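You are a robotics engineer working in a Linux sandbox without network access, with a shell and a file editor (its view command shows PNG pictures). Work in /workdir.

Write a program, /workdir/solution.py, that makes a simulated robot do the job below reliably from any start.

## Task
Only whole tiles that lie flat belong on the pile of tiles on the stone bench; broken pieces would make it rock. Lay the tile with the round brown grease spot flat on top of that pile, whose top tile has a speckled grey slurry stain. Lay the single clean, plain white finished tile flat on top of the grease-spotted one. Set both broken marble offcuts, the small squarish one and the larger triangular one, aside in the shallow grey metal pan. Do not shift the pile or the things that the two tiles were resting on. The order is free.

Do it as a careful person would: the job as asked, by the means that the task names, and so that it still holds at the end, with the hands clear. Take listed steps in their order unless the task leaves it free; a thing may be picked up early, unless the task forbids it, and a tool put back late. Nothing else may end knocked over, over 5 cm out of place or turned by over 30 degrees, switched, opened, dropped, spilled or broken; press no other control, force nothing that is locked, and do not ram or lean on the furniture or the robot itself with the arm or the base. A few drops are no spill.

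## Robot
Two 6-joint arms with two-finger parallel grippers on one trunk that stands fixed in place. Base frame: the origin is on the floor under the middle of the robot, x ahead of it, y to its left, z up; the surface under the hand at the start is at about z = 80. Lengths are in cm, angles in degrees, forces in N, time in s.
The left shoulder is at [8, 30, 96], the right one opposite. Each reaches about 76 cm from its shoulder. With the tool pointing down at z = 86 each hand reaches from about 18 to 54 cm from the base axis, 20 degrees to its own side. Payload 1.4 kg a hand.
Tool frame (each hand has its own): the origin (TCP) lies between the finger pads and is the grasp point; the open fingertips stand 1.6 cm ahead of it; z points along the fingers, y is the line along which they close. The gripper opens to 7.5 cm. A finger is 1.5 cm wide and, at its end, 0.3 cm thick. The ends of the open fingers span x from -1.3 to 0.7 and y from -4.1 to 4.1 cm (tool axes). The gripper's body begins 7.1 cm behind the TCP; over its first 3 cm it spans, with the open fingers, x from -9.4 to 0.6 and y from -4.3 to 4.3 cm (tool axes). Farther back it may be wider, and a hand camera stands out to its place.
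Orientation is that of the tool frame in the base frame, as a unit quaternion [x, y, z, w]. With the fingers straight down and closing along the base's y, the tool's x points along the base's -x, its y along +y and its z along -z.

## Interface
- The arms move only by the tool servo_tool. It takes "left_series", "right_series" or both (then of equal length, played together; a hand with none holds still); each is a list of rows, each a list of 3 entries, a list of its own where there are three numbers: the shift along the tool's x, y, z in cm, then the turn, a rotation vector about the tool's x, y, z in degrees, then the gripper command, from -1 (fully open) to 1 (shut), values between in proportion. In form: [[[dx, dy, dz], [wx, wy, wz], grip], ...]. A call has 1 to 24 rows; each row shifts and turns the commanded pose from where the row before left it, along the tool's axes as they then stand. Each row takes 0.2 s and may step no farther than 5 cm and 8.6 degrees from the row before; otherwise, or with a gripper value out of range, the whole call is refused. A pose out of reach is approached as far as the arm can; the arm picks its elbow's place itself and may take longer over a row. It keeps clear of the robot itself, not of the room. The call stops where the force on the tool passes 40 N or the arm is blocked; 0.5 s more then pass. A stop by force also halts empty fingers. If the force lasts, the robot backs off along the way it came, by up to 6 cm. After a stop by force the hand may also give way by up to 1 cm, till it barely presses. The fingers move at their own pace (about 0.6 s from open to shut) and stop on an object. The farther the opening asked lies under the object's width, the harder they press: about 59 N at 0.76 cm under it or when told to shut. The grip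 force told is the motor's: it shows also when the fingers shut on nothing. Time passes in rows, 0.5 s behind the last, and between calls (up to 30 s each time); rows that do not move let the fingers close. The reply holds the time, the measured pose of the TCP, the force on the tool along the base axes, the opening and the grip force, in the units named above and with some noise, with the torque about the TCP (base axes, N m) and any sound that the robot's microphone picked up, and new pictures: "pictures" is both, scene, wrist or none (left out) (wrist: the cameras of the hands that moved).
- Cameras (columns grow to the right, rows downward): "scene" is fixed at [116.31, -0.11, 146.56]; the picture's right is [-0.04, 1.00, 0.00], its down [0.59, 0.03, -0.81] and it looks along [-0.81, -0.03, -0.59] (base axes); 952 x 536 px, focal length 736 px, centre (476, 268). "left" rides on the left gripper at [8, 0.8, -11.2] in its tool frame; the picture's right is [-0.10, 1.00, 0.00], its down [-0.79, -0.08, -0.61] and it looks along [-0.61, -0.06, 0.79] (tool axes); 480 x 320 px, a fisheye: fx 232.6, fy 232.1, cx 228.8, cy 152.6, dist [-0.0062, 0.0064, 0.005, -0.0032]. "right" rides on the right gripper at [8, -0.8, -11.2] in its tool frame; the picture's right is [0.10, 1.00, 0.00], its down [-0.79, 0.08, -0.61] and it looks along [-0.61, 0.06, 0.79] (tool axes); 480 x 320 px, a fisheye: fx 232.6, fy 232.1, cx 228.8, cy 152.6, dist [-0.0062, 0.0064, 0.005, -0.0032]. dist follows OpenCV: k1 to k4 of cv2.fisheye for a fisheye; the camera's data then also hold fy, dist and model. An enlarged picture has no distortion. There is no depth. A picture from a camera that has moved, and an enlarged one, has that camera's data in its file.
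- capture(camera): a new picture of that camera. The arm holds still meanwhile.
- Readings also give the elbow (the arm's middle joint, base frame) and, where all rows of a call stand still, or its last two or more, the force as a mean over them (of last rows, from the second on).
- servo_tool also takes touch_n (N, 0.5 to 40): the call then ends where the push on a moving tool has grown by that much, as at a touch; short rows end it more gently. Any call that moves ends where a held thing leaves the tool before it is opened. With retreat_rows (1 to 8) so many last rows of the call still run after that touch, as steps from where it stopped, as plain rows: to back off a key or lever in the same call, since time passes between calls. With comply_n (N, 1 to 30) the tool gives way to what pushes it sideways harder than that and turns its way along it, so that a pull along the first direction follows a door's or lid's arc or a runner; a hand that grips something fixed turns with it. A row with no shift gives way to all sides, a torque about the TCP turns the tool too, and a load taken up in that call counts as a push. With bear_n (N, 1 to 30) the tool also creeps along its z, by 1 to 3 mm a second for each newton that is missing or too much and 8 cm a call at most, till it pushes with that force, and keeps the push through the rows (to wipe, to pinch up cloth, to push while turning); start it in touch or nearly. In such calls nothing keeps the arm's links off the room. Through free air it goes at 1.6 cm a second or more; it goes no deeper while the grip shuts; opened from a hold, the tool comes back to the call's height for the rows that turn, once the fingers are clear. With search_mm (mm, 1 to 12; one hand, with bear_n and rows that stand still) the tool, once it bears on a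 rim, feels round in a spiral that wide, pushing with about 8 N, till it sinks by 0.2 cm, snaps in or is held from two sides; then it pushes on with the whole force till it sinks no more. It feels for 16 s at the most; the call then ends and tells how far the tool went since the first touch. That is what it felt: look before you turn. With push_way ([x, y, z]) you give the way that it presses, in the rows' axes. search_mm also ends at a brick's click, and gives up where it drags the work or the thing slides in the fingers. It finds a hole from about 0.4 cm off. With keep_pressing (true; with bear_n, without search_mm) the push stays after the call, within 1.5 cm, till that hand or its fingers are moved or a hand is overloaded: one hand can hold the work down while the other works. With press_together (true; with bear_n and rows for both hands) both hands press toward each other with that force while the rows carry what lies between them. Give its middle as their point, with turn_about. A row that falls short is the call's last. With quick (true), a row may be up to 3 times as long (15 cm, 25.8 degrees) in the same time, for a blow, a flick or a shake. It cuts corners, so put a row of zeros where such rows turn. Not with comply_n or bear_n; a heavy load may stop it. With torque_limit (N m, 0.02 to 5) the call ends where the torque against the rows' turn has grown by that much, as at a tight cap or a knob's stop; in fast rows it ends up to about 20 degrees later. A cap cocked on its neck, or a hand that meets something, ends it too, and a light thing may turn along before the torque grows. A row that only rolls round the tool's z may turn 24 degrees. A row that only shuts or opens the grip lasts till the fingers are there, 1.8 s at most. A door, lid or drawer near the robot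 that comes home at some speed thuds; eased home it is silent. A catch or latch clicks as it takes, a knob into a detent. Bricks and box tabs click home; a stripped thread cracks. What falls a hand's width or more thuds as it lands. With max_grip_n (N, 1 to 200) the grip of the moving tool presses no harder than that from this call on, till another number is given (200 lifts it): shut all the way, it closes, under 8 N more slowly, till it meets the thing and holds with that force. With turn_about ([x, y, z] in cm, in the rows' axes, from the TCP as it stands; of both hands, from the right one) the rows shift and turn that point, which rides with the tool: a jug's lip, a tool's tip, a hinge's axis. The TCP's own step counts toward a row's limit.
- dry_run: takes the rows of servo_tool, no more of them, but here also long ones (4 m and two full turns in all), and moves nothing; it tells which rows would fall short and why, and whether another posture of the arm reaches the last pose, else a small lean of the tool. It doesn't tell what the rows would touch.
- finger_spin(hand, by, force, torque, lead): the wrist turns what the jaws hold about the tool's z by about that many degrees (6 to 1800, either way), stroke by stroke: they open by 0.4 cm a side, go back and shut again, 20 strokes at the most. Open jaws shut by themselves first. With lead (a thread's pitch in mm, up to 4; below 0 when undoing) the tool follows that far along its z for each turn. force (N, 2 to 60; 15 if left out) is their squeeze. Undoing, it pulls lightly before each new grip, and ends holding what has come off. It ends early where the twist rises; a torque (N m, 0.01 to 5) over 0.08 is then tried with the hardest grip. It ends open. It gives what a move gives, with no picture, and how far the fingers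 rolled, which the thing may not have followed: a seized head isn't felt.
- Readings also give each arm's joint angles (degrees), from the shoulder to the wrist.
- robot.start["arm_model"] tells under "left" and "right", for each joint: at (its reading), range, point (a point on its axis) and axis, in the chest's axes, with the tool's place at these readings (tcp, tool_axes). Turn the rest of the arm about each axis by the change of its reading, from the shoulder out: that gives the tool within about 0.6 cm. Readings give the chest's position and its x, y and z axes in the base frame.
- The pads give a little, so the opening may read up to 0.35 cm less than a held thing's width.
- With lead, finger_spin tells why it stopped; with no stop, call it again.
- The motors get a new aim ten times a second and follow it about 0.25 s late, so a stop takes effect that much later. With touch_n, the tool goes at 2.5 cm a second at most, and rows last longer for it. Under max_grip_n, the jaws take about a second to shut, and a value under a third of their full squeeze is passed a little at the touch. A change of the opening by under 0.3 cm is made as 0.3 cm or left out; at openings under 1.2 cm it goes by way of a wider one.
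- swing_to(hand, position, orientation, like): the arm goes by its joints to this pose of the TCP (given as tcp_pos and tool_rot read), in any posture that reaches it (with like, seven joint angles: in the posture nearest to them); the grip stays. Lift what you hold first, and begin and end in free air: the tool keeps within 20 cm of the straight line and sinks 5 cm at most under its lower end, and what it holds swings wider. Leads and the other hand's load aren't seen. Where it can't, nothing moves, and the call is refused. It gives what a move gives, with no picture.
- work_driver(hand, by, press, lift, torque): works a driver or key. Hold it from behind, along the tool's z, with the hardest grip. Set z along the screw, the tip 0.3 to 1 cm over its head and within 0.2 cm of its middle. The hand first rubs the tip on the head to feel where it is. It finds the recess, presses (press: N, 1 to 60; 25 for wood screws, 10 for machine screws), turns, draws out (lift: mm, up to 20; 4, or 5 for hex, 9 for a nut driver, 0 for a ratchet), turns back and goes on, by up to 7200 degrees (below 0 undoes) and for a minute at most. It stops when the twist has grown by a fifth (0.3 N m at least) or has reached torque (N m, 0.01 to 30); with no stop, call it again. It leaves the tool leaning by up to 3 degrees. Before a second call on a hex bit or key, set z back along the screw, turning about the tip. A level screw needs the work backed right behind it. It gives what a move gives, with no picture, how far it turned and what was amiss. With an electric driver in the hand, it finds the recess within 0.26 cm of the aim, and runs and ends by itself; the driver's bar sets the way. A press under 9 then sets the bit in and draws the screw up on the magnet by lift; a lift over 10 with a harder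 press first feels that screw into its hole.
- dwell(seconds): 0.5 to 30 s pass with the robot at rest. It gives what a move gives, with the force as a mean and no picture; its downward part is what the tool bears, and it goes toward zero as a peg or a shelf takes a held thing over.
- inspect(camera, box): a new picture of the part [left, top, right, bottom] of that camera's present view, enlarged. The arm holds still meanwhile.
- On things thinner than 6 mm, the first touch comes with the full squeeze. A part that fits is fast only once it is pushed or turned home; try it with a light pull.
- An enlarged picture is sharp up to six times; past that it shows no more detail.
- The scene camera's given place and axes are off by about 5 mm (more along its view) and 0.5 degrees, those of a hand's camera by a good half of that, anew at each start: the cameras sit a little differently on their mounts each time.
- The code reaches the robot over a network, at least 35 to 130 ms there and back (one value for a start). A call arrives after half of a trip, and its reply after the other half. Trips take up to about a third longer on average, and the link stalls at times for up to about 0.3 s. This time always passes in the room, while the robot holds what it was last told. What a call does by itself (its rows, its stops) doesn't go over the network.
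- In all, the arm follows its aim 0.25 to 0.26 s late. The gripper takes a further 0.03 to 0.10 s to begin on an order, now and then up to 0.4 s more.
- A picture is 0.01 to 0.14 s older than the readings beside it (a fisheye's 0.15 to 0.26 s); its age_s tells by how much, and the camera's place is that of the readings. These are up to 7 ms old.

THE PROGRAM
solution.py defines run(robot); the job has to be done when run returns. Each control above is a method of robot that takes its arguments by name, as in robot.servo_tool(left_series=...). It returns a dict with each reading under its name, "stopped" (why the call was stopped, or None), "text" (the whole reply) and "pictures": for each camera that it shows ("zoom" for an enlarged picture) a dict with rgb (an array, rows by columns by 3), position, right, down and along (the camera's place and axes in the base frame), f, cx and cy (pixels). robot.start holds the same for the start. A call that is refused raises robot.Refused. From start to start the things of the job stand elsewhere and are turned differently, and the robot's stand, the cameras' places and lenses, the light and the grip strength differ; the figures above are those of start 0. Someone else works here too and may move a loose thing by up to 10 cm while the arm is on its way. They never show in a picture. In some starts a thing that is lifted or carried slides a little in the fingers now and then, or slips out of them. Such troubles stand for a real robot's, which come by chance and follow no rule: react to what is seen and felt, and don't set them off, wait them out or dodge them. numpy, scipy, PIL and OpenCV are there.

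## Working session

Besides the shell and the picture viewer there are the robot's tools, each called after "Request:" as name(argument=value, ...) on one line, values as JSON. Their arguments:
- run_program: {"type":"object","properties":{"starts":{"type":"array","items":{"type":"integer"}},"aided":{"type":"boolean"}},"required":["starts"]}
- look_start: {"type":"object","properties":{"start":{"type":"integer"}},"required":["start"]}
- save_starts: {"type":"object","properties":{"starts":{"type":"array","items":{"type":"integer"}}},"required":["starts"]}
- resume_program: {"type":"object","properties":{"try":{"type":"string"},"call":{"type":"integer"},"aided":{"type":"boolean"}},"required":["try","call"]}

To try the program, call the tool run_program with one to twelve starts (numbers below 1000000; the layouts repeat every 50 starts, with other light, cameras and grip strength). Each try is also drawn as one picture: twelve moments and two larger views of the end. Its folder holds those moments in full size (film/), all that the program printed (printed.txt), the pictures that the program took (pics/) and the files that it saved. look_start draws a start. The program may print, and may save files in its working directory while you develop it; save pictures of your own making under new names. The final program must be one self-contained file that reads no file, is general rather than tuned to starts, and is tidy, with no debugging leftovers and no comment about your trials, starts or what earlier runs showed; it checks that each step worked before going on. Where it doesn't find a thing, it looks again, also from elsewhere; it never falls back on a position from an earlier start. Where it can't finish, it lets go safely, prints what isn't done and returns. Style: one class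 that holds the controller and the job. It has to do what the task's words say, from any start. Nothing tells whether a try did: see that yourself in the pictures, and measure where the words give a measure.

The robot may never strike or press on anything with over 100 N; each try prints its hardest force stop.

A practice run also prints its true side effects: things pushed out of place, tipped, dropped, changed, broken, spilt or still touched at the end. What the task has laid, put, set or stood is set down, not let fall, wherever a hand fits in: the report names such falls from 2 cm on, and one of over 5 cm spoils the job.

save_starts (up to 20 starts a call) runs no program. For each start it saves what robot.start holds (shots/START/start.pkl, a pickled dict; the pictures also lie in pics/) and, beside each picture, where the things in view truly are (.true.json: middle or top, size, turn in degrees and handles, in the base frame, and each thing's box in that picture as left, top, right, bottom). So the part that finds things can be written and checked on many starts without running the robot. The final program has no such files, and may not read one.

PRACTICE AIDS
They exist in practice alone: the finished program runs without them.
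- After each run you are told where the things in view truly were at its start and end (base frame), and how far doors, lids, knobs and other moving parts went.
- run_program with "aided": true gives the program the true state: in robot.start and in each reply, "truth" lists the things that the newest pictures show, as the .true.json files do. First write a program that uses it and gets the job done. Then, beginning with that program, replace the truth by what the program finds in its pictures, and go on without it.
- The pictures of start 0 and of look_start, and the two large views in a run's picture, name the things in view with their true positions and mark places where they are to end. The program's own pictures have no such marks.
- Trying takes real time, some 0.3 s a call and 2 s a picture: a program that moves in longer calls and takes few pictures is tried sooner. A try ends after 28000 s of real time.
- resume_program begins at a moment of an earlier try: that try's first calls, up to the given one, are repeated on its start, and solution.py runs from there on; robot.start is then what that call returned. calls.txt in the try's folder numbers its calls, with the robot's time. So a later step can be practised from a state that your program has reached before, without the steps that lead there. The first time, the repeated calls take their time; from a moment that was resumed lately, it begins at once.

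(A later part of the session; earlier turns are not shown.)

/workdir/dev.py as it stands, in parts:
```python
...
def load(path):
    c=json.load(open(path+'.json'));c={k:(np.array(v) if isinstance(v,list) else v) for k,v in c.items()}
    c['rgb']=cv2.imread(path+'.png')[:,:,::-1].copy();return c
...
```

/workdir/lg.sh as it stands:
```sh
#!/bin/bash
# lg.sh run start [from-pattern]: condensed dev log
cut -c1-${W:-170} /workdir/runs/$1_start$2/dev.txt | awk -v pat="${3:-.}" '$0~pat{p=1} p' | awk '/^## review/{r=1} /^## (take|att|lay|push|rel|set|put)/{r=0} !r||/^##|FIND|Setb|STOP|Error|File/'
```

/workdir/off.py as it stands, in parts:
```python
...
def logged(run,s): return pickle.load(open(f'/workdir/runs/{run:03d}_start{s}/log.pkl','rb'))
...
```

Request:
run_program(starts=[0,3,6,14,19,25], aided=true)

```text
start 0: the program ran to its end; ended at 310 s after 258 calls; force stops 0; side effects: none; picture: runs/010_start0/film.png
truly, at the start (base frame, cm): grease-spotted tile middle [58.5, -15.2, 87.5], turned 90.0 degrees; slurry-stained tile middle [59.0, 5.0, 90.5], turned 90.0 degrees; finished tile middle [56.4, 27.5, 93.0], turned 90.0 degrees; marble offcut middle [47.3, 15.8, 80.5], turned 153.0 degrees; settling pan middle [42.0, -9.0, 81.1], turned 180.0 degrees; marble offcut middle [49.1, -35.7, 80.5], turned 98.0 degrees; drying rack middle [59.0, -20.0, 83.5], turned 90.0 degrees; spare polishing wheel middle [56.5, 27.9, 86.2], turned 90.0 degrees; batch card middle [68.0, -53.0, 80.1], turned -90.0 degrees; raw tile middle [59.0, 5.0, 88.5], turned 90.0 degrees; raw tile middle [59.0, 5.0, 89.5], turned 90.0 degrees; raw tile middle [59.0, 5.0, 87.5], turned 90.0 degrees; raw tile middle [59.0, 5.0, 84.5], turned 90.0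 degrees; raw tile middle [59.0, 5.0, 83.5], turned 90.0 degrees; raw tile middle [59.0, 5.0, 82.5], turned 90.0 degrees; raw tile middle [59.0, 5.0, 81.5], turned 90.0 degrees
truly, at the end (base frame, cm): grease-spotted tile middle [58.8, 5.2, 91.5], turned 91.0 degrees; slurry-stained tile middle [59.2, 5.0, 90.5], turned 90.0 degrees; finished tile middle [58.3, 5.2, 92.5], turned 92.0 degrees; marble offcut middle [39.4, -6.3, 80.9], turned 70.0 degrees; settling pan middle [42.0, -9.0, 81.1], turned 180.0 degrees; marble offcut middle [42.1, -9.6, 80.9], turned 98.0 degrees; spare polishing wheel middle [56.5, 27.9, 86.3], turned 90.0 degrees; drying rack middle [59.0, -20.0, 83.5], turned 90.0 degrees; batch card middle [68.0, -53.0, 80.1], turned -90.0 degrees
truly, parts that move: bench scale tare button slides from 0 (shut) to 2 (open) mm: -0 at the start, -0 to -0 on the way, -0 at the end
Not done: []
END calls 258 t=310 cpu 62

start 3: the program ran to its end; ended at 308 s after 258 calls; force stops 0; side effects: none; picture: runs/010_start3/film.png
truly, at the start (base frame, cm): grease-spotted tile middle [53.5, -15.2, 87.5], turned 90.0 degrees; slurry-stained tile middle [54.0, 5.0, 90.5], turned 90.0 degrees; finished tile middle [51.4, 27.5, 93.0], turned 90.0 degrees; marble offcut middle [38.2, 12.5, 80.5], turned -141.0 degrees; settling pan middle [35.4, -8.1, 81.1], turned 166.0 degrees; marble offcut middle [35.8, -33.5, 80.5], turned 49.0 degrees; drying rack middle [54.0, -20.0, 83.5], turned 90.0 degrees; spare polishing wheel middle [51.5, 27.9, 86.2], turned 90.0 degrees; batch card middle [63.0, -53.0, 80.1], turned -90.0 degrees; raw tile middle [54.0, 5.0, 88.5], turned 90.0 degrees; raw tile middle [54.0, 5.0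, 89.5], turned 90.0 degrees; raw tile middle [54.0, 5.0, 87.5], turned 90.0 degrees; raw tile middle [54.0, 5.0, 84.5], turned 90.0 degrees; raw tile middle [54.0, 5.0, 83.5], turned 90.0 degrees; raw tile middle [54.0, 5.0, 82.5], turned 90.0 degrees; raw tile middle [54.0, 5.0, 81.5], turned 90.0 degrees
truly, at the end (base frame, cm): grease-spotted tile middle [53.7, 5.2, 91.4], turned 91.0 degrees; slurry-stained tile middle [54.2, 5.0, 90.4], turned 90.0 degrees; finished tile middle [53.5, 5.4, 92.4], turned 91.0 degrees; marble offcut middle [34.1, -2.8, 80.9], turned -71.0 degrees; settling pan middle [35.4, -8.1, 81.1], turned 166.0 degrees; marble offcut middle [35.4, -7.3, 80.9], turned 72.0 degrees; spare polishing wheel middle [51.5, 27.9, 86.3], turned 90.0 degrees; drying rack middle [54.0, -20.0, 83.5], turned 90.0 degrees; batch card middle [63.0, -53.0, 80.1], turned -90.0 degrees; rubber stamp middle [64.0, -64.0, 83.9], turned -90.0 degrees; green belt button middle [63.0, 69.0, 88.2], slid to -0.0 (shut 0.0, open 0.5)
truly, parts that move: green belt button slides from 0 (shut) to 5 (open) mm: -0 at the start, -0 to -0 on the way, -0 at the end
Not done: []
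END calls 258 t=308 cpu 62

start 6: the program ran to its end; ended at 316 s after 265 calls; force stops 0; side effects: none; picture: runs/010_start6/film.png
truly, at the start (base frame, cm): grease-spotted tile middle [58.5, -20.2, 87.5], turned 90.0 degrees; slurry-stained tile middle [59.0, 0.0, 90.5], turned 90.0 degrees; finished tile middle [56.4, 22.5, 93.0], turned 90.0 degrees; marble offcut middle [45.3, 0.7, 80.5], turned 107.0 degrees; settling pan middle [41.4, -15.4, 81.1], turned 170.0 degrees; marble offcut middle [40.3, -34.0, 80.5], turned -94.0 degrees; drying rack middle [59.0, -25.0, 83.5], turned 90.0 degrees; spare polishing wheel middle [56.5, 22.9, 86.2], turned 90.0 degrees; raw tile middle [59.0, 0.0, 88.5], turned 90.0 degrees; raw tile middle [59.0, 0.0, 89.5], turned 90.0 degrees; raw tile middle [59.0, 0.0, 87.5], turned 90.0 degrees; raw tile middle [59.0, 0.0, 84.5], turned 90.0 degrees; raw tile middle [59.0, 0.0, 83.5], turned 90.0 degrees; raw tile middle [59.0, 0.0, 82.5], turned 90.0 degrees; raw tile middle [59.0, 0.0, 81.5], turned 90.0 degrees; raw tile middle [59.0, 0.0, 80.5], turned 90.0 degrees
truly, at the end (base frame, cm): grease-spotted tile middle [59.1, 0.4, 91.4], turned 90.0 degrees; slurry-stained tile middle [59.1, 0.0, 90.4], turned 90.0 degrees; finished tile middle [58.9, 0.4, 92.4], turned 91.0 degrees; marble offcut middle [41.5, -19.3, 80.9], turned 34.0 degrees; settling pan middle [41.4, -15.4, 81.1], turned 170.0 degrees; marble offcut middle [40.9, -14.0, 80.9], turned -94.0 degrees; spare polishing wheel middle [56.5, 22.9, 86.3], turned 90.0 degrees; drying rack middle [59.0, -25.0, 83.5], turned 90.0 degrees
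truly, parts that move: green belt button slides from 0 (shut) to 5 (open) mm: -0 at the start, -0 to -0 on the way, -0 at the end
Not done: []
END calls 265 t=315 cpu 64

start 14: the program ran to its end; ended at 435 s after 359 calls; force stops 0; side effects: none; picture: runs/010_start14/film.png
truly, at the start (base frame, cm): grease-spotted tile middle [58.5, -15.2, 87.5], turned 90.0 degrees; slurry-stained tile middle [59.0, 5.0, 90.5], turned 90.0 degrees; finished tile middle [56.4, 27.5, 93.0], turned 90.0 degrees; marble offcut middle [51.2, 15.4, 80.5], turned 156.0 degrees; settling pan middle [42.8, -7.2, 81.1], turned 0.0 degrees; marble offcut middle [37.9, -36.8, 80.5], turned -163.0 degrees; drying rack middle [59.0, -20.0, 83.5], turned 90.0 degrees; spare polishing wheel middle [56.5, 27.9, 86.2], turned 90.0 degrees; batch card middle [68.0, -53.0, 80.1], turned -90.0 degrees; raw tile middle [59.0, 5.0, 88.5], turned 90.0 degrees; raw tile middle [59.0, 5.0, 89.5], turned 90.0 degrees; raw tile middle [59.0, 5.0, 87.5], turned 90.0 degrees; raw tile middle [59.0, 5.0, 84.5], turned 90.0 degrees; raw tile middle [59.0, 5.0, 83.5], turned 90.0 degrees; raw tile middle [59.0, 5.0, 82.5], turned 90.0 degrees; raw tile middle [59.0, 5.0, 81.5], turned 90.0 degrees
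truly, at the end (base frame, cm): grease-spotted tile middle [59.0, 5.1, 91.5], turned 90.0 degrees; slurry-stained tile middle [59.1, 5.0, 90.5], turned 90.0 degrees; finished tile middle [58.8, 5.3, 92.5], turned 92.0 degrees; marble offcut middle [44.8, -12.6, 80.9], turned 142.0 degrees; settling pan middle [42.8, -7.2, 81.1], turned 0.0 degrees; marble offcut middle [42.7, -6.5, 80.9], turned -91.0 degrees; spare polishing wheel middle [56.5, 27.9, 86.3], turned 90.0 degrees; drying rack middle [59.0, -20.0, 83.5], turned 90.0 degrees; batch card middle [68.0, -53.0, 80.1], turned -90.0 degrees
Setback: no way to take the small offcut to the pan
Setback: no way to take the small offcut to the pan
Setback: no way to take the small offcut to the pan
Not done: []
END calls 359 t=434 cpu 90

start 19: the program ran to its end; ended at 580 s after 444 calls; force stops 0; side effects: none; picture: runs/010_start19/film.png
truly, at the start (base frame, cm): grease-spotted tile middle [58.5, -10.2, 87.5], turned 90.0 degrees; slurry-stained tile middle [59.0, 10.0, 90.5], turned 90.0 degrees; finished tile middle [56.4, 32.5, 93.0], turned 90.0 degrees; marble offcut middle [38.6, 23.5, 80.5], turned 28.0 degrees; settling pan middle [40.1, 8.4, 81.1], turned 89.0 degrees; marble offcut middle [38.9, -25.0, 80.5], turned 90.0 degrees; drying rack middle [59.0, -15.0, 83.5], turned 90.0 degrees; spare polishing wheel middle [56.5, 32.9, 86.2], turned 90.0 degrees; batch card middle [68.0, -48.0, 80.1], turned -90.0 degrees; raw tile middle [59.0, 10.0, 88.5], turned 90.0 degrees; raw tile middle [59.0, 10.0, 89.5], turned 90.0 degrees; raw tile middle [59.0, 10.0, 87.5], turned 90.0 degrees; raw tile middle [59.0, 10.0, 84.5], turned 90.0 degrees; raw tile middle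 [59.0, 10.0, 83.5], turned 90.0 degrees; raw tile middle [59.0, 10.0, 82.5], turned 90.0 degrees; raw tile middle [59.0, 10.0, 81.5], turned 90.0 degrees
truly, at the end (base frame, cm): grease-spotted tile middle [59.0, 10.2, 91.4], turned 91.0 degrees; slurry-stained tile middle [59.2, 10.0, 90.4], turned 90.0 degrees; finished tile middle [58.9, 10.4, 92.4], turned 93.0 degrees; marble offcut middle [43.2, 11.1, 80.9], turned 55.0 degrees; settling pan middle [40.1, 8.4, 81.1], turned 88.0 degrees; marble offcut middle [40.2, 8.8, 80.9], turned -6.0 degrees; spare polishing wheel middle [56.5, 32.9, 86.3], turned 90.0 degrees; batch card middle [68.0, -48.0, 80.1], turned -90.0 degrees
Setback: the small offcut is not where it was
   STOPPED 120 stopped in row 5 (left hand): the held thing left the tool; the commanded pose is now the measured one
Setback: the left hand was stopped: stopped in row 5 (left hand): the held thing left the tool; the commanded pose is now the measured one
   STOPPED 168 stopped in row 7 (left hand): the held thing left the tool; the commanded pose is now the measured one
Setback: the left hand was stopped: stopped in row 7 (left hand): the held thing left the tool; the commanded pose is now the measured one
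   STOPPED 356 stopped in row 5 (left hand): the held thing left the tool; the commanded pose is now the measured one
Setback: the left hand was stopped: stopped in row 5 (left hand): the held thing left the tool; the commanded pose is now the measured one
Not done: []
END calls 444 t=580 cpu 113

start 25: the program ran to its end; ended at 433 s after 358 calls; force stops 0; side effects: none; picture: runs/010_start25/film.png
truly, at the start (base frame, cm): grease-spotted tile middle [63.5, -15.2, 87.5], turned 90.0 degrees; slurry-stained tile middle [64.0, 5.0, 90.5], turned 90.0 degrees; finished tile middle [61.4, 27.5, 93.0], turned 90.0 degrees; marble offcut middle [52.8, 5.0, 80.5], turned -110.0 degrees; settling pan middle [46.2, -8.0, 81.1], turned 2.0 degrees; marble offcut middle [54.5, -36.7, 80.5], turned -52.0 degrees; spare polishing wheel middle [61.5, 27.9, 86.2], turned 90.0 degrees; drying rack middle [64.0, -20.0, 83.5], turned 90.0 degrees; raw tile middle [64.0, 5.0, 88.5], turned 90.0 degrees; raw tile middle [64.0, 5.0, 89.5], turned 90.0 degrees; raw tile middle [64.0, 5.0, 87.5], turned 90.0 degrees; raw tile middle [64.0, 5.0, 84.5], turned 90.0 degrees; raw tile middle [64.0, 5.0, 83.5], turned 90.0 degrees; raw tile middle [64.0, 5.0, 82.5], turned 90.0 degrees; raw tile middle [64.0, 5.0, 81.5], turned 90.0 degrees; raw tile middle [64.0, 5.0, 80.5], turned 90.0 degrees
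truly, at the end (base frame, cm): grease-spotted tile middle [64.0, 5.3, 91.4], turned 90.0 degrees; slurry-stained tile middle [64.1, 5.0, 90.4], turned 90.0 degrees; finished tile middle [63.6, 5.4, 92.4], turned 91.0 degrees; marble offcut middle [45.6, -3.1, 80.9], turned 176.0 degrees; settling pan middle [46.2, -8.0, 81.1], turned 2.0 degrees; marble offcut middle [47.3, -7.8, 80.9], turned -40.0 degrees; spare polishing wheel middle [61.5, 27.9, 86.3], turned 90.0 degrees
truly, parts that move: bench scale tare button slides from 0 (shut) to 2 (open) mm: -0 at the start, -0 to -0 on the way, -0 at the end
Setback: no way to take the small offcut to the pan
Setback: no way to take the small offcut to the pan
Setback: no way to take the small offcut to the pan
Not done: []
END calls 358 t=433 cpu 85
```

```bash
cd /workdir; ./lg.sh 010 19 'attempt.*small' | grep -v -E ' (rack|wheel) ' | head -210
```

```text
## attempt 72 t=95 ['small offcut']
## take_offcut 72 t=95 ['small offcut']
 reach right call 74 [34.81 19.91 90.1 ] miss [-0.05  0.26  0.02  0.38 -0.09  0.34] F [-0.4, -1.7, -1.5] w 5.48
 obs 75 r d0.1 fini 0.83 [ 0.17  0.62 -0.26]/0.0 | pile 0.98 [ 0.25  0.27 -0.31]/0.1
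 obs 75 r d0.0 tria 0.96 [-0.27 -0.54 -0.16]/-0.3
 obs 75 r d0.0 smal 0.29 [-1.04 -0.61 -0.08]/2.4
Setback: the small offcut is not where it was
## review 76 t=102 []
FIND pan 101 7 True [-0.35  0.6   0.  ]/1.0
## take_offcut 101 t=134 ['small offcut']
 reach left call 103 [37.78 22.7  91.06] miss [-0.12  0.03 -0.12  0.21  0.24 -0.1 ] F [0.8, -0.8, 2.1] w 5.51
 obs 104 l d0.2 pile 0.94 [ 0.17  0.24 -0.26]/0.1
 obs 104 l d0.0 tria 1.00 [-0.29 -0.6  -0.14]/-0.1
 obs 104 l d0.0 smal 0.91 [-0.02  0.17 -0.18]/-0.1
 reach left call 106 [38.51 23.31 85.65] miss [ 0.03  0.12 -0.06  0.26  0.05 -0.01] F [1.6, -1.1, 0.9] w 5.51
 obs 107 l d0.2 pile 1.00 [ 0.17  0.24 -0.26]/0.1
 obs 107 l d0.0 tria 1.00 [-0.29 -0.59 -0.15]/-0.1
 obs 107 l d0.0 smal 0.97 [-0.01  0.16 -0.17]/-0.1
 reach left call 109 [38.52 23.31 83.66] miss [ 0.05  0.1  -0.    0.04 -0.06 -0.22] F [-0.2, 0.1, 0.4] w 5.51
 obs 110 l d0.1 pile 0.93 [ 0.17  0.24 -0.26]/0.1
 obs 110 l d0.1 tria 0.95 [-0.29 -0.59 -0.15]/-0.1
 obs 110 l d0.1 smal 0.84 [-0.01  0.15 -0.17]/-0.1
 reach left call 112 [38.52 23.29 81.66] miss [-0.02  0.01 -0.05  0.   -0.16 -0.21] F [0.1, 1.4, 2.2] w 5.51
 obs 113 l d0.1 tria 0.96 [-0.3  -0.6  -0.16]/-0.1
 obs 113 l d0.1 smal 0.97 [-0.01  0.14 -0.16]/-0.0
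 reach left call 115 [38.52 23.28 81.67] miss [-0.15 -0.01 -0.14 -0.1   0.42  0.36] F [-5.5, 0.6, 1.1] w 5.51
 grip left call 119 0.0 -> 2.48 60.0 moved [-0.01 -0.09  0.    0.06 -0.09 -0.26] F [-3.3, 0.4, 0.4]
   STOPPED 120 stopped in row 5 (left hand): the held thing left the tool; the commanded pose is now the measured one
Setback: the left hand was stopped: stopped in row 5 (left hand): the held thing left the tool; the commanded pose is now the measured one
 grip left call 122 2.0 -> 2.01 0.1 moved [ 0.02  0.04 -0.04  0.   -0.   -0.  ] F [0.9, -0.2, 0.0]
## review 123 t=166 []
FIND pan 146 7 True [-0.35  0.6   0.  ]/1.0
## take_offcut 146 t=191 ['small offcut']
 reach left call 148 [37.07 22.71 90.83] miss [-0.06 -0.    0.02 -0.01 -0.12  0.12] F [-0.7, -0.1, 1.6] w 5.51
 obs 149 l d0.2 fini 0.84 [-0.05  0.43 -0.19]/0.1 | pile 0.79 [ 0.07  0.23 -0.26]/0.2
 obs 149 l d0.0 tria 1.00 [-0.38 -0.63 -0.14]/-0.1
 obs 149 l d0.1 smal 0.97 [-0.03  0.17 -0.19]/-1.6
 reach left call 151 [38.53 23.59 85.64] miss [-0.09  0.14 -0.21  0.11  0.32  0.01] F [-3.8, 1.5, 0.9] w 5.51
 obs 152 l d0.0 tria 1.00 [-0.38 -0.63 -0.15]/-0.2
 obs 152 l d0.0 smal 0.97 [-0.03  0.16 -0.19]/-1.5
 reach left call 155 [38.53 23.59 83.64] miss [-0.06  0.04 -0.21  0.03  0.16 -0.09] F [2.1, -1.3, -0.1] w 5.51
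 obs 156 l d0.0 tria 1.00 [-0.38 -0.63 -0.15]/-0.2
 obs 156 l d0.1 smal 1.00 [-0.03  0.16 -0.19]/-1.4
 reach left call 158 [38.53 23.58 81.65] miss [-0.05 -0.07 -0.04 -0.19 -0.02  0.08] F [-0.6, -0.2, 2.0] w 5.51
 obs 159 l d0.0 tria 0.93 [-0.38 -0.63 -0.15]/-0.2
 obs 159 l d0.0 smal 1.00 [-0.03  0.16 -0.19]/-1.2
 reach left call 160 [38.53 23.58 81.65] miss [-0.01 -0.06 -0.   -0.18 -0.16  0.11] F [-0.5, 0.5, 1.4] w 5.51
 grip left call 164 0.0 -> 2.44 60.3 moved [-0.   -0.   -0.02  0.1   0.03  0.03] F [-0.4, 0.4, 1.4]
 reach left call 166 [38.52 23.52 85.81] miss [-0.02  0.06 -0.01  0.2   0.03  0.06] F [-0.8, 1.0, -2.2] w 2.44
 obs 167 l d0.1 pile 0.92 [ 0.07  0.23 -0.26]/0.2
 obs 167 l d0.0 tria 1.00 [-0.38 -0.63 -0.15]/-0.2
 obs 167 l d0.0 smal 0.67 [-0.19  0.06  0.01]/6.6 tilt 1.2/1
   STOPPED 168 stopped in row 7 (left hand): the held thing left the tool; the commanded pose is now the measured one
Setback: the left hand was stopped: stopped in row 7 (left hand): the held thing left the tool; the commanded pose is now the measured one
## review 169 t=222 []
FIND pan 192 7 True [-0.35  0.6   0.  ]/2.0
FIND small offcut 192 7 True [0.2 0.1 0. ]/4.0
## attempt 192 t=247 ['grease-spotted tile']
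## take_tile 192 t=247 ['grease-spotted tile']
 reach right call 194 [47.73 -5.49 95.92] miss [-0.11  0.   -0.06 -0.07 -0.15  0.17] F [0.9, 1.0, 0.6] w 4.29
 obs 195 r d0.2 grea 0.74 [ 0.11  0.13 -0.19]/0.1 | pile 0.96 [ 0.08  0.23 -0.26]/0.2
 obs 195 r d0.1 tria 0.96 [-0.39 -0.64 -0.15]/-0.1
 reach right call 198 [47.74 -5.48 87.92] miss [-0.01  0.04  0.07  0.13 -0.03  0.04] F [-2.6, -1.9, 1.9] w 4.29
 obs 199 r d0.0 grea 1.00 [ 0.11  0.13 -0.19]/0.1
 reach right call 201 [52.24 -5.48 87.92] miss [ 0.02  0.03 -0.07 -0.16 -0.15  0.03] F [-1.8, -1.4, 2.6] w 4.29
 obs 202 r d0.0 grea 0.91 [ 0.12  0.13 -0.19]/0.1
 grip right call 208 0.0 -> 0.99 59.8 moved [ 0.04  0.05 -0.1   0.06  0.06  0.28] F [-1.8, 0.3, 1.6]
 bear right call 209 1.0 moved [ 0.04  0.01 -0.03 -0.37 -0.1   0.03] F [-3.0, -2.6, -4.4] 59.6
## lay_tile 209 t=287 ['grease-spotted tile']
 reach right call 211 [52.33 -5.38 94.6 ] miss [ 0.07  0.03 -0.3  -0.15  0.27  0.18] F [1.7, 0.8, -5.4] w 0.99
 obs 212 s  grea 0.99 [0.32 0.18 0.17]/0.5 tilt 1.8/2
 obs 213 r d0.0 grea 0.89 [0.33 0.19 0.22]/0.5 tilt 1.7/2
 obs 213 r d0.1 tria 0.80 [-0.39 -0.64 -0.15]/-0.0
 reach right call 215 [49.26 14.9  94.65] miss [-0.   -0.   -0.1  -0.08 -0.09 -0.57] F [-7.0, -11.6, -2.4] w 0.99
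 obs 216 s  grea 0.97 [ 0.02  0.25 -0.12]/0.4 tilt 0.9/1
 obs 217 r d0.0 pile 0.51 [ 0.07  0.23 -0.26]/0.2
 obs 217 r d0.0 grea 0.59 [-0.01  0.19 -0.17]/0.3 tilt 1.2/1
 obs 217 r d0.1 smal 1.00 [-0.21 -0.27 -0.01]/1.0
 reach right call 220 [49.29 15.01 92.48] miss [ 0.02  0.02 -0.08  0.    0.09 -0.05] F [-0.9, -1.3, -2.3] w 0.99
 obs 221 s  grea 1.00 [ 0.09  0.28 -0.11]/-0.0
 obs 222 r d0.0 pile 0.05 [ 0.12  0.26 -0.26]/0.2
 obs 222 r d0.0 grea 0.85 [-0.03  0.3  -0.28]/-0.0
 obs 222 r d0.0 smal 1.00 [-0.14 -0.26 -0.  ]/0.7
 reach right call 224 [49.29 14.96 91.29] miss [-0.06 -0.03 -0.02  0.11 -0.06  0.11] F [-0.6, -1.5, -2.5] w 0.99
## release_tile 224 t=302 ['grease-spotted tile', np.float64(91.73779175464848), np.float64(0.0)]
 bear right call 225 0.0 moved [-0.06 -0.01  0.02  0.4  -0.24  0.23] F [-1.2, -1.8, 1.6] 59.8
 grip right call 226 1.6 -> 1.58 0.1 moved [ 0.02 -0.02  0.06  0.17 -0.06 -0.17] F [0.1, -0.4, 1.1]
 reach right call 227 [49.23 14.93 91.26] miss [-0.07 -0.03 -0.16 -0.69  0.03  0.06] F [-2.7, -6.2, 1.8] w 1.58
 grip right call 228 2.258486469314468 -> 2.28 0.0 moved [ 0.08 -0.04  0.06  0.06 -0.06  0.06] F [0.7, -1.5, 0.2]
 reach right call 229 [49.23 14.93 91.26] miss [-0.11  0.02 -0.29 -0.8   0.27  0.17] F [-4.3, -7.0, 2.6] w 2.28
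 grip right call 230 3.187975707547833 -> 3.17 0.0 moved [ 0.09 -0.07  0.06  0.17 -0.06 -0.06] F [-0.1, -0.9, -0.1]
 reach right call 231 [49.23 14.93 91.26] miss [-0.06 -0.   -0.23 -0.75  0.21  0.23] F [-3.4, -6.2, 1.7] w 3.17
 grip right call 232 4.5 -> 4.49 0.0 moved [ 0.05 -0.03  0.04  0.   -0.12 -0.11] F [0.0, -0.2, 0.7]
 reach right call 233 [49.23 14.93 91.26] miss [-0.03  0.08 -0.13  0.11  0.16  0.17] F [-2.4, -5.1, 1.1] w 4.49
 reach right call 235 [44.73 14.86 91.26] miss [-0.08 -0.02 -0.15  0.09  0.01 -0.15] F [2.8, 5.0, -2.6] w 4.49
 reach right call 237 [44.73 14.86 99.26] miss [ 0.08  0.04 -0.05  0.01  0.12 -0.15] F [-0.1, -0.1, -2.9] w 4.49
 obs 238 s  grea 0.99 [ 0.02  0.26 -0.29]/0.6
## push_tile 238 t=319 ['grease-spotted tile']
 reach right call 240 [44.54 10.14 96.19] miss [-0.08 -0.04  0.15  0.37  0.01 -0.02] F [-1.4, -1.1, -2.7] w 7.49
 obs 241 r d0.4 grea 0.87 [ 0.06  0.25 -0.24]/0.6 | fini 0.88 [-0.01  0.45 -0.2 ]/0.2
 obs 241 r d0.0 smal 1.00 [-0.2  -0.11  0.01]/0.6
 reach right call 244 [44.6  10.11 91.26] miss [-0.01  0.04  0.29  0.4  -0.02 -0.12] F [-1.6, -1.3, 0.3] w 7.49
 obs 245 r d0.0 grea 0.98 [ 0.07  0.23 -0.23]/0.6 | fini 0.70 [-0.02  0.44 -0.2 ]/0.2
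 obs 245 r d0.0 smal 1.00 [-0.22 -0.1   0.01]/0.5
 reach right call 248 [49.78 10.16 91.21] miss [-0.17  0.13 -0.1  -0.12  0.45  0.22] F [-7.7, -5.5, -1.5] w 7.49
 reach right call 249 [44.59 10.12 91.24] miss [ 1.02 -0.42 -0.86 -0.05 -0.18 -0.92] F [5.1, 9.5, -0.1] w 7.49
 reach right call 250 [44.59 10.12 96.24] miss [ 0.1  -0.07 -0.64 -0.49  0.08 -0.49] F [-2.0, -4.1, -3.4] w 7.49
 obs 251 s  grea 1.00 [ 0.01  0.26 -0.29]/-0.0
## attempt 251 t=335 ['finished tile']
## take_tile 251 t=335 ['finished tile']
 reach right call 253 [ 45.55  27.91 100.81] miss [ 0.02 -0.01 -0.61 -0.2   0.11 -0.08] F [-3.6, -9.5, 1.3] w 3.23
 obs 254 r d0.1 fini 0.71 [-0.03  0.42 -0.19]/0.1
 obs 254 r d0.0 tria 0.89 [-0.38 -0.63 -0.15]/-0.1
 obs 254 r d0.1 smal 0.97 [-0.1   0.05 -0.09]/0.4
 reach right call 257 [45.54 27.89 92.83] miss [ 0.02  0.06 -0.06  0.14  0.14 -0.07] F [1.2, 2.7, 0.8] w 3.23
 obs 258 r d0.0 grea 0.78 [-0.03  0.25 -0.31]/-0.0 | fini 0.57 [-0.04  0.4  -0.16]/0.1
 obs 258 r d0.0 tria 1.00 [-0.38 -0.65 -0.12]/-0.1
 obs 258 r d0.1 smal 1.00 [-0.09  0.06 -0.11]/0.5
 reach right call 262 [49.98 28.68 92.84] miss [ 0.02 -0.03 -0.83 -0.87  0.45  0.07] F [4.9, 9.5, -3.1] w 3.23
 obs 263 r d0.0 grea 0.88 [-0.03  0.25 -0.31]/-0.0 | fini 0.48 [-0.04  0.4  -0.16]/0.1
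 obs 263 r d0.2 smal 1.00 [-0.08  0.07 -0.1 ]/0.4
 grip right call 269 0.0 -> 0.99 60.3 moved [ 0.01  0.05  0.88  1.56 -0.79 -0.02] F [1.0, 1.9, 1.1]
 bear right call 270 1.0 moved [ 0.31  0.46  0.62 -0.22  0.2  -0.19] F [-9.7, -17.4, -0.5] 60.2
## lay_tile 270 t=372 ['finished tile']
 reach right call 272 [50.19 29.25 96.94] miss [ 0.07  0.03  0.18  0.5  -0.43  0.21] F [-1.9, -5.1, -4.9] w 2.21
 obs 273 s  fini 0.98 [-0.12  0.43 -1.64]/-0.4 tilt 9.7/3
 obs 274 r d0.0 fini 0.69 [-0.27  0.65 -1.99]/-0.3 tilt 9.8/2
 obs 274 r d0.1 smal 1.00 [-0.07  0.09 -0.11]/0.5
 reach right call 276 [49.4   5.52 98.22] miss [-0.07 -0.08  0.73  0.63 -0.67  0.17] F [1.7, 2.9, -4.8] w 0.99
 obs 277 s  fini 0.68 [-0.78  0.29 -0.76]/0.4 tilt 5.7/2
 obs 278 r d0.3 grea 0.74 [-0.03  0.24 -0.3 ]/-0.1
 obs 278 r d0.0 fini 0.89 [-0.99  0.21 -1.14]/0.4 tilt 5.8/2
 reach right call 281 [49.29  5.84 95.5 ] miss [ 0.06  0.03 -0.03  0.11  0.19  0.09] F [-2.3, -2.0, -4.3] w 0.99
 obs 282 s  fini 0.90 [-0.04  0.33 -0.73]/0.7 tilt 4.6/1
 obs 283 r d0.0 grea 0.21 [-0.02  0.24 -0.29]/-0.1
 obs 283 r d0.0 fini 0.78 [-0.03  0.29 -0.72]/0.7 tilt 4.6/1
 reach right call 285 [49.11  5.9  92.98] miss [-0.01 -0.03 -0.02 -0.25 -0.   -0.08] F [-2.8, -3.0, -1.9] w 0.99
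## release_tile 285 t=387 ['finished tile', np.float64(92.71063903899903), np.float64(2.5)]
 bear right call 286 0.0 moved [-0.4  -0.31 -0.65  0.21  0.89 -0.04] F [1.8, 1.4, -1.2] 60.3
 grip right call 287 1.6 -> 1.58 0.0 moved [ 0.03 -0.03 -0.09 -0.03  0.23  0.  ] F [1.0, 0.0, 0.8]
 reach right call 288 [49.11  5.87 92.96] miss [-0.35 -0.25 -0.42 -0.81 -0.08  0.08] F [-1.0, -1.9, -2.8] w 1.58
 grip right call 289 2.450770270091367 -> 2.51 0.7 moved [ 0.1   0.13  0.44  0.17 -0.85 -0.06] F [-0.7, -2.2, -0.9]
 reach right call 290 [49.11  5.87 92.96] miss [-0.05 -0.    0.    0.01 -0.19  0.19] F [-2.3, -2.4, -1.9] w 2.48
 grip right call 291 3.7539218229773197 -> 3.8 0.0 moved [ 0.07  0.04  0.1   0.13 -0.1   0.13] F [-1.0, 0.2, -2.4]
 reach right call 292 [49.11  5.87 92.96] miss [ 0.01  0.05  0.1   0.14 -0.29  0.32] F [-0.9, 0.2, -1.9] w 3.8
 grip right call 293 5.75 -> 5.78 0.1 moved [ 0.   -0.02  0.01  0.   -0.   -0.36] F [-1.2, -0.6, -1.4]
 reach right call 294 [49.11  5.87 92.96] miss [-0.01  0.05 -0.06 -0.08  0.08 -0.09] F [1.6, -0.1, 0.0] w 5.78
 reach right call 296 [44.77  4.66 92.96] miss [-0.02 -0.01  0.13  0.26  0.14  0.01] F [2.3, 0.8, -1.5] w 5.78
 reach right call 298 [ 44.77   4.66 100.96] miss [-0.06 -0.07 -0.03  0.08  0.26  0.07] F [-3.3, -3.5, 1.1] w 5.78
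 obs 299 s  fini 0.94 [ 0.    0.21 -0.19]/0.1
## push_tile 299 t=403 ['finished tile']
 reach right call 301 [45.03  9.9  97.19] miss [-0.06 -0.04 -0.09 -0.55 -0.03 -0.37] F [3.0, 5.3, 2.2] w 7.49
 obs 302 r d0.1 fini 0.86 [ 0.02  0.21 -0.17]/0.1
 obs 302 r d0.0 smal 1.00 [-0.11  0.08 -0.11]/0.5
 reach right call 305 [45.07  9.9  92.25] miss [ 0.03  0.01 -0.05  0.08  0.03  0.21] F [0.6, -0.2, -1.1] w 7.49
 obs 306 r d0.1 grea 0.75 [ 0.08  0.23 -0.19]/-0.1 | fini 0.98 [ 0.05  0.2  -0.13]/0.0
 obs 306 r d0.1 smal 1.00 [-0.1   0.07 -0.12]/0.5
 reach right call 309 [49.56  9.98 92.19] miss [ 0.52  0.57  1.6   1.43 -2.03  0.1 ] F [-8.4, -6.6, 3.9] w 7.49
 reach right call 310 [45.07  9.91 92.25] miss [ 0.26 -1.19 -4.39 -3.36  3.21 -1.03] F [5.5, 6.7, -0.4] w 7.49
 reach right call 311 [45.07  9.91 97.25] miss [-0.17 -0.27 -0.16 -0.14  0.72 -0.12] F [-1.7, -4.6, -3.3] w 7.49
 obs 312 s  fini 0.99 [ 0.03  0.21 -0.17]/-0.3
## review 312 t=420 []
FIND pan 337 7 True [-0.35  0.6   0.  ]/2.0
## attempt 337 t=451 ['small offcut']
## take_offcut 337 t=451 ['small offcut']
 reach left call 339 [45.01 21.26 91.09] miss [ 0.24 -0.02 -0.01  0.3  -0.32  0.23] F [-5.1, 2.3, -1.5] w 5.48
 obs 340 l d0.1 fini 0.85 [ 0.04  0.21 -0.16]/-0.6
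 obs 340 l d0.1 smal 1.00 [-0.08  0.03 -0.15]/-0.0
 reach left call 342 [45.8  21.79 85.68] miss [-0.1   0.1  -0.19 -0.18  0.24 -0.06] F [-4.5, 0.8, 1.7] w 5.48
 obs 343 l d0.2 fini 0.98 [ 0.03  0.21 -0.16]/-0.6
 obs 343 l d0.0 tria 0.64 [-0.41 -0.68 -0.11]/-0.3
 obs 343 l d0.0 smal 0.88 [-0.08  0.03 -0.15]/-0.0
 reach left call 345 [45.8  21.79 83.68] miss [-0.07 -0.04 -0.06  0.08 -0.01 -0.15] F [1.0, -1.0, 1.2] w 5.48
 obs 346 l d0.0 fini 0.85 [ 0.03  0.21 -0.16]/-0.6
 obs 346 l d0.0 tria 0.53 [-0.41 -0.68 -0.11]/-0.3
 obs 346 l d0.0 smal 1.00 [-0.08  0.03 -0.15]/0.1
 reach left call 348 [45.8  21.79 81.68] miss [ 0.01  0.09 -0.01 -0.08 -0.11  0.12] F [-0.2, -0.1, 0.4] w 5.48
 obs 349 l d0.0 fini 0.93 [ 0.03  0.21 -0.16]/-0.6
 obs 349 l d0.0 tria 0.77 [-0.41 -0.68 -0.11]/-0.3
 obs 349 l d0.0 smal 0.97 [-0.08  0.03 -0.15]/0.2
 reach left call 351 [45.8  21.79 81.68] miss [-0.12 -0.03 -0.08 -0.01  0.36 -0.3 ] F [1.7, 0.7, -0.6] w 5.48
 grip left call 355 0.0 -> 2.54 59.5 moved [ 0.11  0.05  0.   -0.01 -0.13  0.47] F [-1.9, 0.5, 0.8]
   STOPPED 356 stopped in row 5 (left hand): the held thing left the tool; the commanded pose is now the measured one
Setback: the left hand was stopped: stopped in row 5 (left hand): the held thing left the tool; the commanded pose is now the measured one
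 grip left call 358 2.0 -> 2.01 0.2 moved [-0.    0.01  0.    0.   -0.   -0.  ] F [-0.6, -0.4, -0.3]
## review 359 t=482 []
FIND pan 382 7 True [-0.35  0.35  0.  ]/2.0
## take_offcut 382 t=507 ['small offcut']
 reach left call 384 [44.1  21.28 90.81] miss [-0.28  0.06 -0.56  0.61  0.79 -0.13] F [-2.6, 1.5, 0.0] w 5.51
 obs 385 l d0.1 fini 1.00 [-0.02  0.19 -0.16]/-0.5
 obs 385 l d0.0 tria 1.00 [-0.46 -0.71 -0.1 ]/-0.2
 obs 385 l d0.0 smal 0.94 [-0.16  0.03 -0.21]/1.2
 reach left call 387 [45.74 22.21 85.65] miss [-0.06 -0.05 -0.12  0.13  0.05  0.22] F [0.6, -0.8, 0.4] w 5.51
 obs 388 l d0.0 fini 0.98 [-0.01  0.19 -0.16]/-0.4
 obs 388 l d0.1 tria 1.00 [-0.46 -0.71 -0.11]/-0.2
 obs 388 l d0.1 smal 1.00 [-0.17  0.03 -0.21]/1.3
 reach left call 390 [45.73 22.21 83.65] miss [ 0.02  0.01 -0.03 -0.24  0.04 -0.04] F [-0.2, 0.0, 0.4] w 5.51
 obs 391 l d0.0 fini 1.00 [-0.02  0.19 -0.16]/-0.4
 obs 391 l d0.0 tria 0.53 [-0.46 -0.71 -0.1 ]/-0.2
 obs 391 l d0.0 smal 1.00 [-0.17  0.04 -0.21]/1.2
 reach left call 393 [45.73 22.21 81.65] miss [ 0.03 -0.   -0.05  0.06  0.24 -0.03] F [-0.2, 1.3, 1.6] w 5.51
 obs 394 l d0.0 fini 0.75 [-0.01  0.19 -0.16]/-0.5
 obs 394 l d0.1 smal 0.97 [-0.17  0.03 -0.21]/1.2
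 reach left call 396 [45.73 22.21 81.65] miss [ 0.01  0.03 -0.12  0.04 -0.24 -0.14] F [2.7, -0.6, 1.5] w 5.51
 grip left call 400 0.0 -> 2.57 60.3 moved [-0.03  0.03 -0.01 -0.08  0.21  0.12] F [-0.3, 0.8, 0.8]
 reach left call 402 [45.71 22.27 85.73] miss [ 0.09 -0.04  0.19  0.07 -0.02  0.27] F [5.7, -2.1, -0.5] w 2.57
 obs 403 l d0.1 fini 1.00 [-0.01  0.19 -0.16]/-0.5
 obs 403 l d0.0 tria 0.92 [-0.46 -0.71 -0.1 ]/-0.2
 obs 403 l d0.0 smal 0.67 [ 0.06 -0.02 -0.32]/-2.5 tilt 1.6/0
 reach left call 405 [43.39 11.33 86.09] miss [-0.03 -0.02 -0.02  0.36  0.01  0.25] F [-7.2, 5.7, -0.2] w 2.57
```

View /workdir/runs/010_start19/film.png

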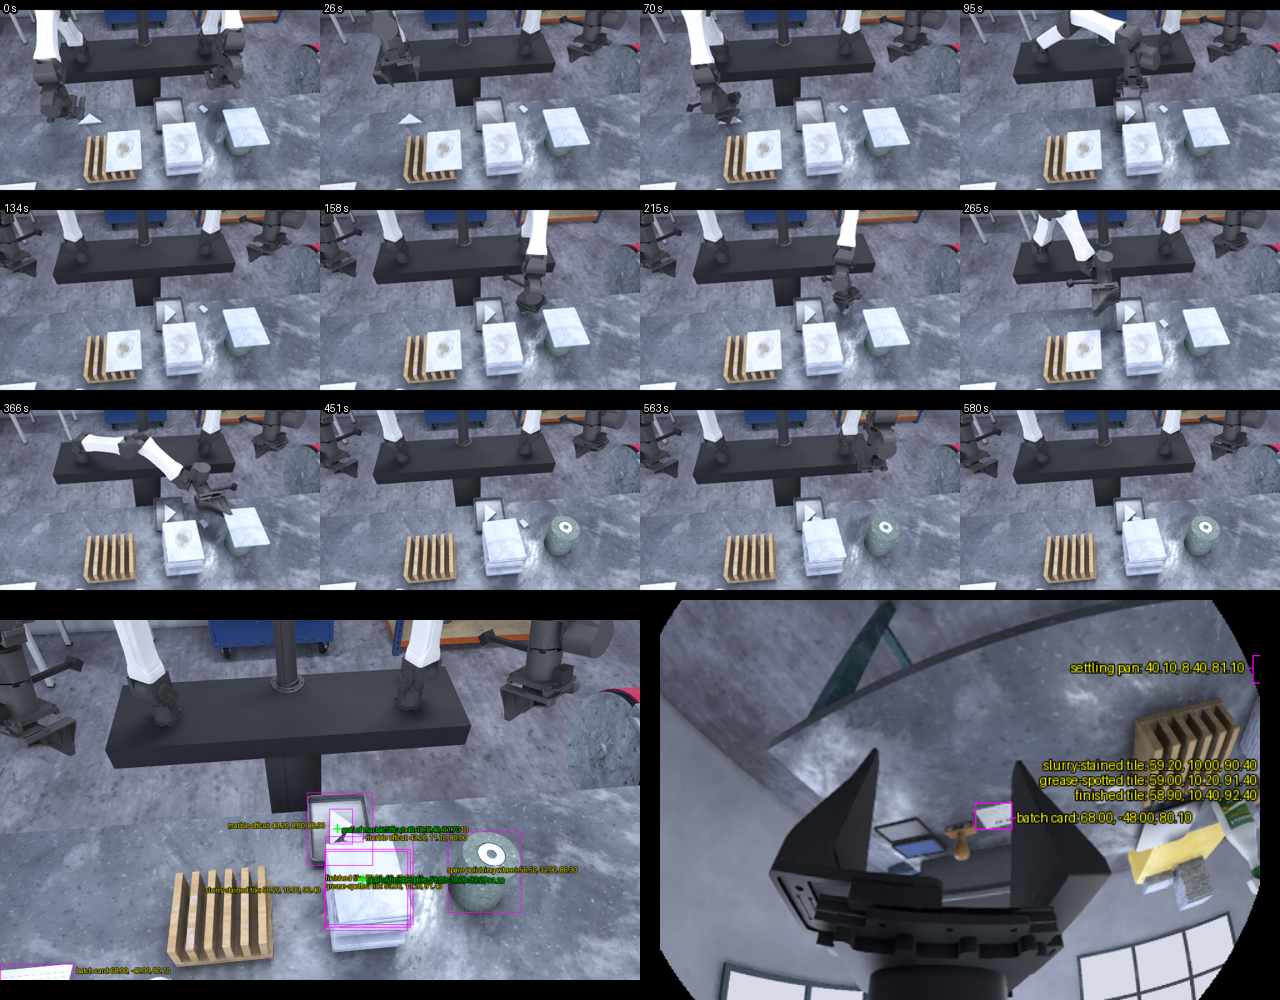

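```bash
cd /workdir; head -5 runs/010_start19/calls.txt | cut -c1-250; sed -n '268,277p;305,311p' runs/010_start19/calls.txt | cut -c1-200; python - <<'EOF'
from devjob import *
S=pickle.load(open('runs/010_start19/soft.pkl','rb'))
for n,h,c,r,l,p in S:
    if 256<=n<=276 or 300<=n<=311 or 244<=n<=249: print(n,h[0],'read',r.round(1),'cmd-read',(c-r).round(1),'load',l.round(2),p)
st,log=logged(10,19)
for c,a,r,n,d in log:
    if 263<=n<=283: print(n,c,r['t'],r['right_width'],r['right_grip_force'],r['right_contact_force'],[ (t['centre'],t['tilt']) for t in (r['truth']['things'] if isinstance(r['truth'],dict) else r['truth']) if t['name'].startswith('fini')])
EOF
```

```text
1 2.3 s servo_tool
2 3.7 s servo_tool
3 5.4 s servo_tool
4 6.2 s servo_tool
5 8.1 s servo_tool
268 369.3 s servo_tool
269 370.4 s servo_tool
270 372.0 s servo_tool
271 373.2 s servo_tool
272 374.3 s servo_tool
273 374.4 s inspect
274 374.7 s capture
275 379.5 s servo_tool
276 380.3 s servo_tool
277 380.5 s inspect
305 411.0 s servo_tool
306 411.1 s capture
307 413.8 s servo_tool
308 415.3 s servo_tool
309 416.7 s servo_tool
310 418.0 s servo_tool
311 419.6 s servo_tool
244 r read [ 52.8  45.1  63.1  38.9 125.3  43.5] cmd-read [-0.5 -0.1  2.  -2.5  0.8 -1.8] load [ 0.  0.  0.  0. -0. -0.] [44.59 10.15 91.55]
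246 r read [ 49.1  55.   46.3  44.  123.5  38.8] cmd-read [-1.   0.4  0.8 -2.   0.8 -1.2] load [ 0.  0.  0.  0. -0. -0.] [49.28 10.28 91.14]
247 r read [ 48.8  56.   44.5  44.9 123.1  38.8] cmd-read [-1.1  0.3  1.  -2.3  1.1 -0.8] load [ 0.  0.  0.  0. -0. -0.] [49.58 10.28 91.13]
248 r read [ 48.8  56.3  43.9  45.4 123.2  39.3] cmd-read [-1.3 -0.2  1.8 -3.1  1.4 -0.9] load [ 0.  0.  0.  0. -0. -0.] [49.61 10.29 91.11]
249 r read [ 52.   46.7  63.   37.5 125.7  43. ] cmd-read [-0.2 -1.   1.6 -1.8  1.4 -0.6] load [ 0.  0.  0.  0. -0. -0.] [45.61  9.7  90.39]
256 r read [ 64.5  66.6  63.  -34.2 145.1  97.1] cmd-read [-0.3  0.8  1.7 -2.7 -0.4 -1.4] load [ 0.  0.  0.  0. -0.  0.] [45.62 27.99 93.45]
257 r read [ 64.5  66.9  63.1 -33.  145.1  97.5] cmd-read [-0.4  0.6  2.1 -3.1 -0.4 -1.8] load [ 0.  0.  0.  0. -0.  0.] [45.57 27.95 92.77]
259 r read [ 61.4  76.5  48.6 -34.6 142.   91.7] cmd-read [-0.7  1.1  0.3 -2.2 -0.8 -1.7] load [ 0.  0.  0.  0. -0.  0.] [49.51 28.58 92.34]
260 r read [ 60.9  78.2  44.9 -33.8 141.9  91.2] cmd-read [-0.6  0.2  1.7 -2.  -0.8 -1.3] load [0. 0. 0. 0. 0. 0.] [50.19 28.71 92.86]
261 r read [ 61.   78.   45.7 -33.3 141.8  91.6] cmd-read [-0.6 -0.5  2.2 -2.4 -0.7 -1.2] load [ 0.  0.  0.  0. -0.  0.] [50.02 28.72 92.28]
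262 r read [ 61.   77.9  46.2 -33.3 141.7  91.6] cmd-read [-0.5 -1.1  2.3 -2.8 -0.6 -1.2] load [ 0.  0.  0.  0. -0.  0.] [50.   28.65 92.02]
264 r read [ 61.   77.9  46.1 -33.5 141.7  92. ] cmd-read [-0.5 -1.1  2.3 -2.6 -0.6 -1.6] load [ 0.  0.  0.  0. -0.  0.] [49.89 28.75 92.09]
265 r read [ 61.   77.8  46.  -34.1 141.7  92. ] cmd-read [-0.5 -1.   2.4 -2.1 -0.6 -1.5] load [0. 0. 0. 0. 0. 0.] [49.88 28.78 92.44]
266 r read [ 61.   77.8  46.2 -34.7 141.6  91.8] cmd-read [-0.5 -1.   2.3 -1.5 -0.5 -1.4] load [0. 0. 0. 0. 0. 0.] [49.86 28.78 92.58]
267 r read [ 61.   77.7  45.9 -34.4 141.8  92.1] cmd-read [-0.5 -0.9  2.5 -1.7 -0.7 -1.7] load [0. 0. 0. 0. 0. 0.] [49.88 28.79 92.86]
268 r read [ 61.   77.7  46.  -34.5 141.8  91.5] cmd-read [-0.5 -0.8  2.4 -1.6 -0.7 -1.1] load [0. 0. 0. 0. 0. 0.] [49.88 28.79 92.81]
269 r read [ 61.   77.7  45.9 -34.5 141.8  91.7] cmd-read [-0.5 -0.9  2.5 -1.6 -0.7 -1.3] load [0. 0. 0. 0. 0. 0.] [49.88 28.8  92.82]
270 r read [ 61.   78.7  41.6 -31.3 141.9  92. ] cmd-read [-0.4 -1.9 -0.6 -9.3 -0.8  0.7] load [ 0.    3.74  2.5   1.33  0.01 -0.35] [50.19 29.25 93.44]
271 r read [ 60.9  76.2  42.3 -27.4 141.9  92.2] cmd-read [-0.3 -3.7 -0.7 -9.5 -0.7  0.4] load [ 0.    3.74  2.51  1.34 -0.01 -0.35] [50.24 29.19 94.55]
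272 r read [ 60.9  74.6  42.  -28.4 141.6  91.8] cmd-read [-0.2 -3.9 -0.6 -8.6 -0.5  0.7] load [ 0.    3.74  2.52  1.34  0.02 -0.35] [50.25 29.28 97.12]
275 r read [ 42.9  32.8 121.8 -64.6 119.   92.4] cmd-read [ -0.7  -2.7  -0.8 -11.   -1.5   1.2] load [ 0.    3.01  2.32  1.55  0.   -0.35] [49.71  5.68 98.44]
276 r read [ 42.8  32.9 123.2 -68.4 118.2  92.4] cmd-read [ -0.7  -1.9  -1.  -10.6  -1.3   1.2] load [ 0.    2.99  2.3   1.56  0.01 -0.35] [49.33  5.45 98.95]
300 r read [ 52.3  46.4  45.9  53.  124.8  42.4] cmd-read [ 0.1  0.2  1.3 -0.9  1.4 -0.8] load [ 0.  0.  0.  0. -0. -0.] [45.34 10.14 98.41]
301 r read [ 52.7  47.   47.1  53.3 125.6  42.4] cmd-read [-0.1 -0.3  2.1 -1.8  0.8 -1.1] load [ 0.  0.  0.  0. -0. -0.] [44.97  9.86 97.1 ]
303 r read [ 52.7  46.7  60.5  40.8 125.2  41.9] cmd-read [-0.4 -1.   1.6 -1.8  0.3 -1.1] load [ 0.  0.  0.  0. -0. -0.] [44.97  9.83 91.35]
304 r read [ 52.6  46.2  60.7  40.4 124.9  41.8] cmd-read [-0.4 -1.6  1.5 -1.7  0.1 -0.9] load [ 0.  0.  0.  0. -0. -0.] [45.05  9.86 91.7 ]
305 r read [ 52.5  45.6  60.8  40.2 124.6  41.8] cmd-read [-0.3 -1.5  1.2 -1.3  0.4 -0.6] load [ 0.  0.  0.  0. -0. -0.] [45.1   9.92 92.2 ]
307 r read [ 49.2  52.8  44.3  46.6 122.6  39. ] cmd-read [-0.9  0.2  1.6 -2.3  0.5 -1.1] load [ 0.  0.  0.  0. -0. -0.] [48.99 10.32 93.97]
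308 r read [ 48.8  53.6  43.5  45.7 122.7  38.1] cmd-read [-1.1  1.6  2.1 -2.2  0.7 -0.9] load [ 0.  0.  0.  0. -0. -0.] [49.62 10.37 93.92]
309 r read [ 48.8  54.7  42.1  45.4 123.4  38.1] cmd-read [-1.2  1.8  4.2 -1.9  0.2 -0.5] load [ 0.  0.  0.  0. -0. -0.] [50.07 10.55 93.79]
310 r read [ 51.4  49.7  61.5  40.4 124.5  42.2] cmd-read [-0.2 -1.6  1.8 -0.7  0.4 -0.6] load [ 0.  0.  0.  0. -0. -0.] [45.33  8.71 87.86]
311 r read [ 52.2  46.1  48.3  53.2 124.4  42.3] cmd-read [ 0.1 -1.4  1.3 -1.1  0.8 -0.7] load [ 0.  0.  0.  0. -0. -0.] [44.9   9.64 97.09]
263 capture 363.2 3.23 0.1 [4.9, 9.5, -3.1] [([56.4, 32.5, 93.0], 0)]
273 inspect 374.3 2.21 4.5 [-1.9, -5.1, -4.9] [([57.6, 33.1, 97.7], 3)]
274 capture 374.3 2.21 4.5 [-1.9, -5.1, -4.9] [([57.7, 33.1, 97.9], 2)]
277 inspect 380.3 0.99 59.7 [1.7, 2.9, -4.8] [([56.2, 9.7, 99.2], 2)]
278 capture 380.3 0.99 59.7 [1.7, 2.9, -4.8] [([56.2, 9.7, 99.2], 2)]
282 inspect 384.3 0.99 60.2 [-2.3, -2.0, -4.3] [([56.6, 10.0, 95.6], 1)]
283 capture 384.3 0.99 60.2 [-2.3, -2.0, -4.3] [([56.6, 10.0, 95.6], 1)]
```

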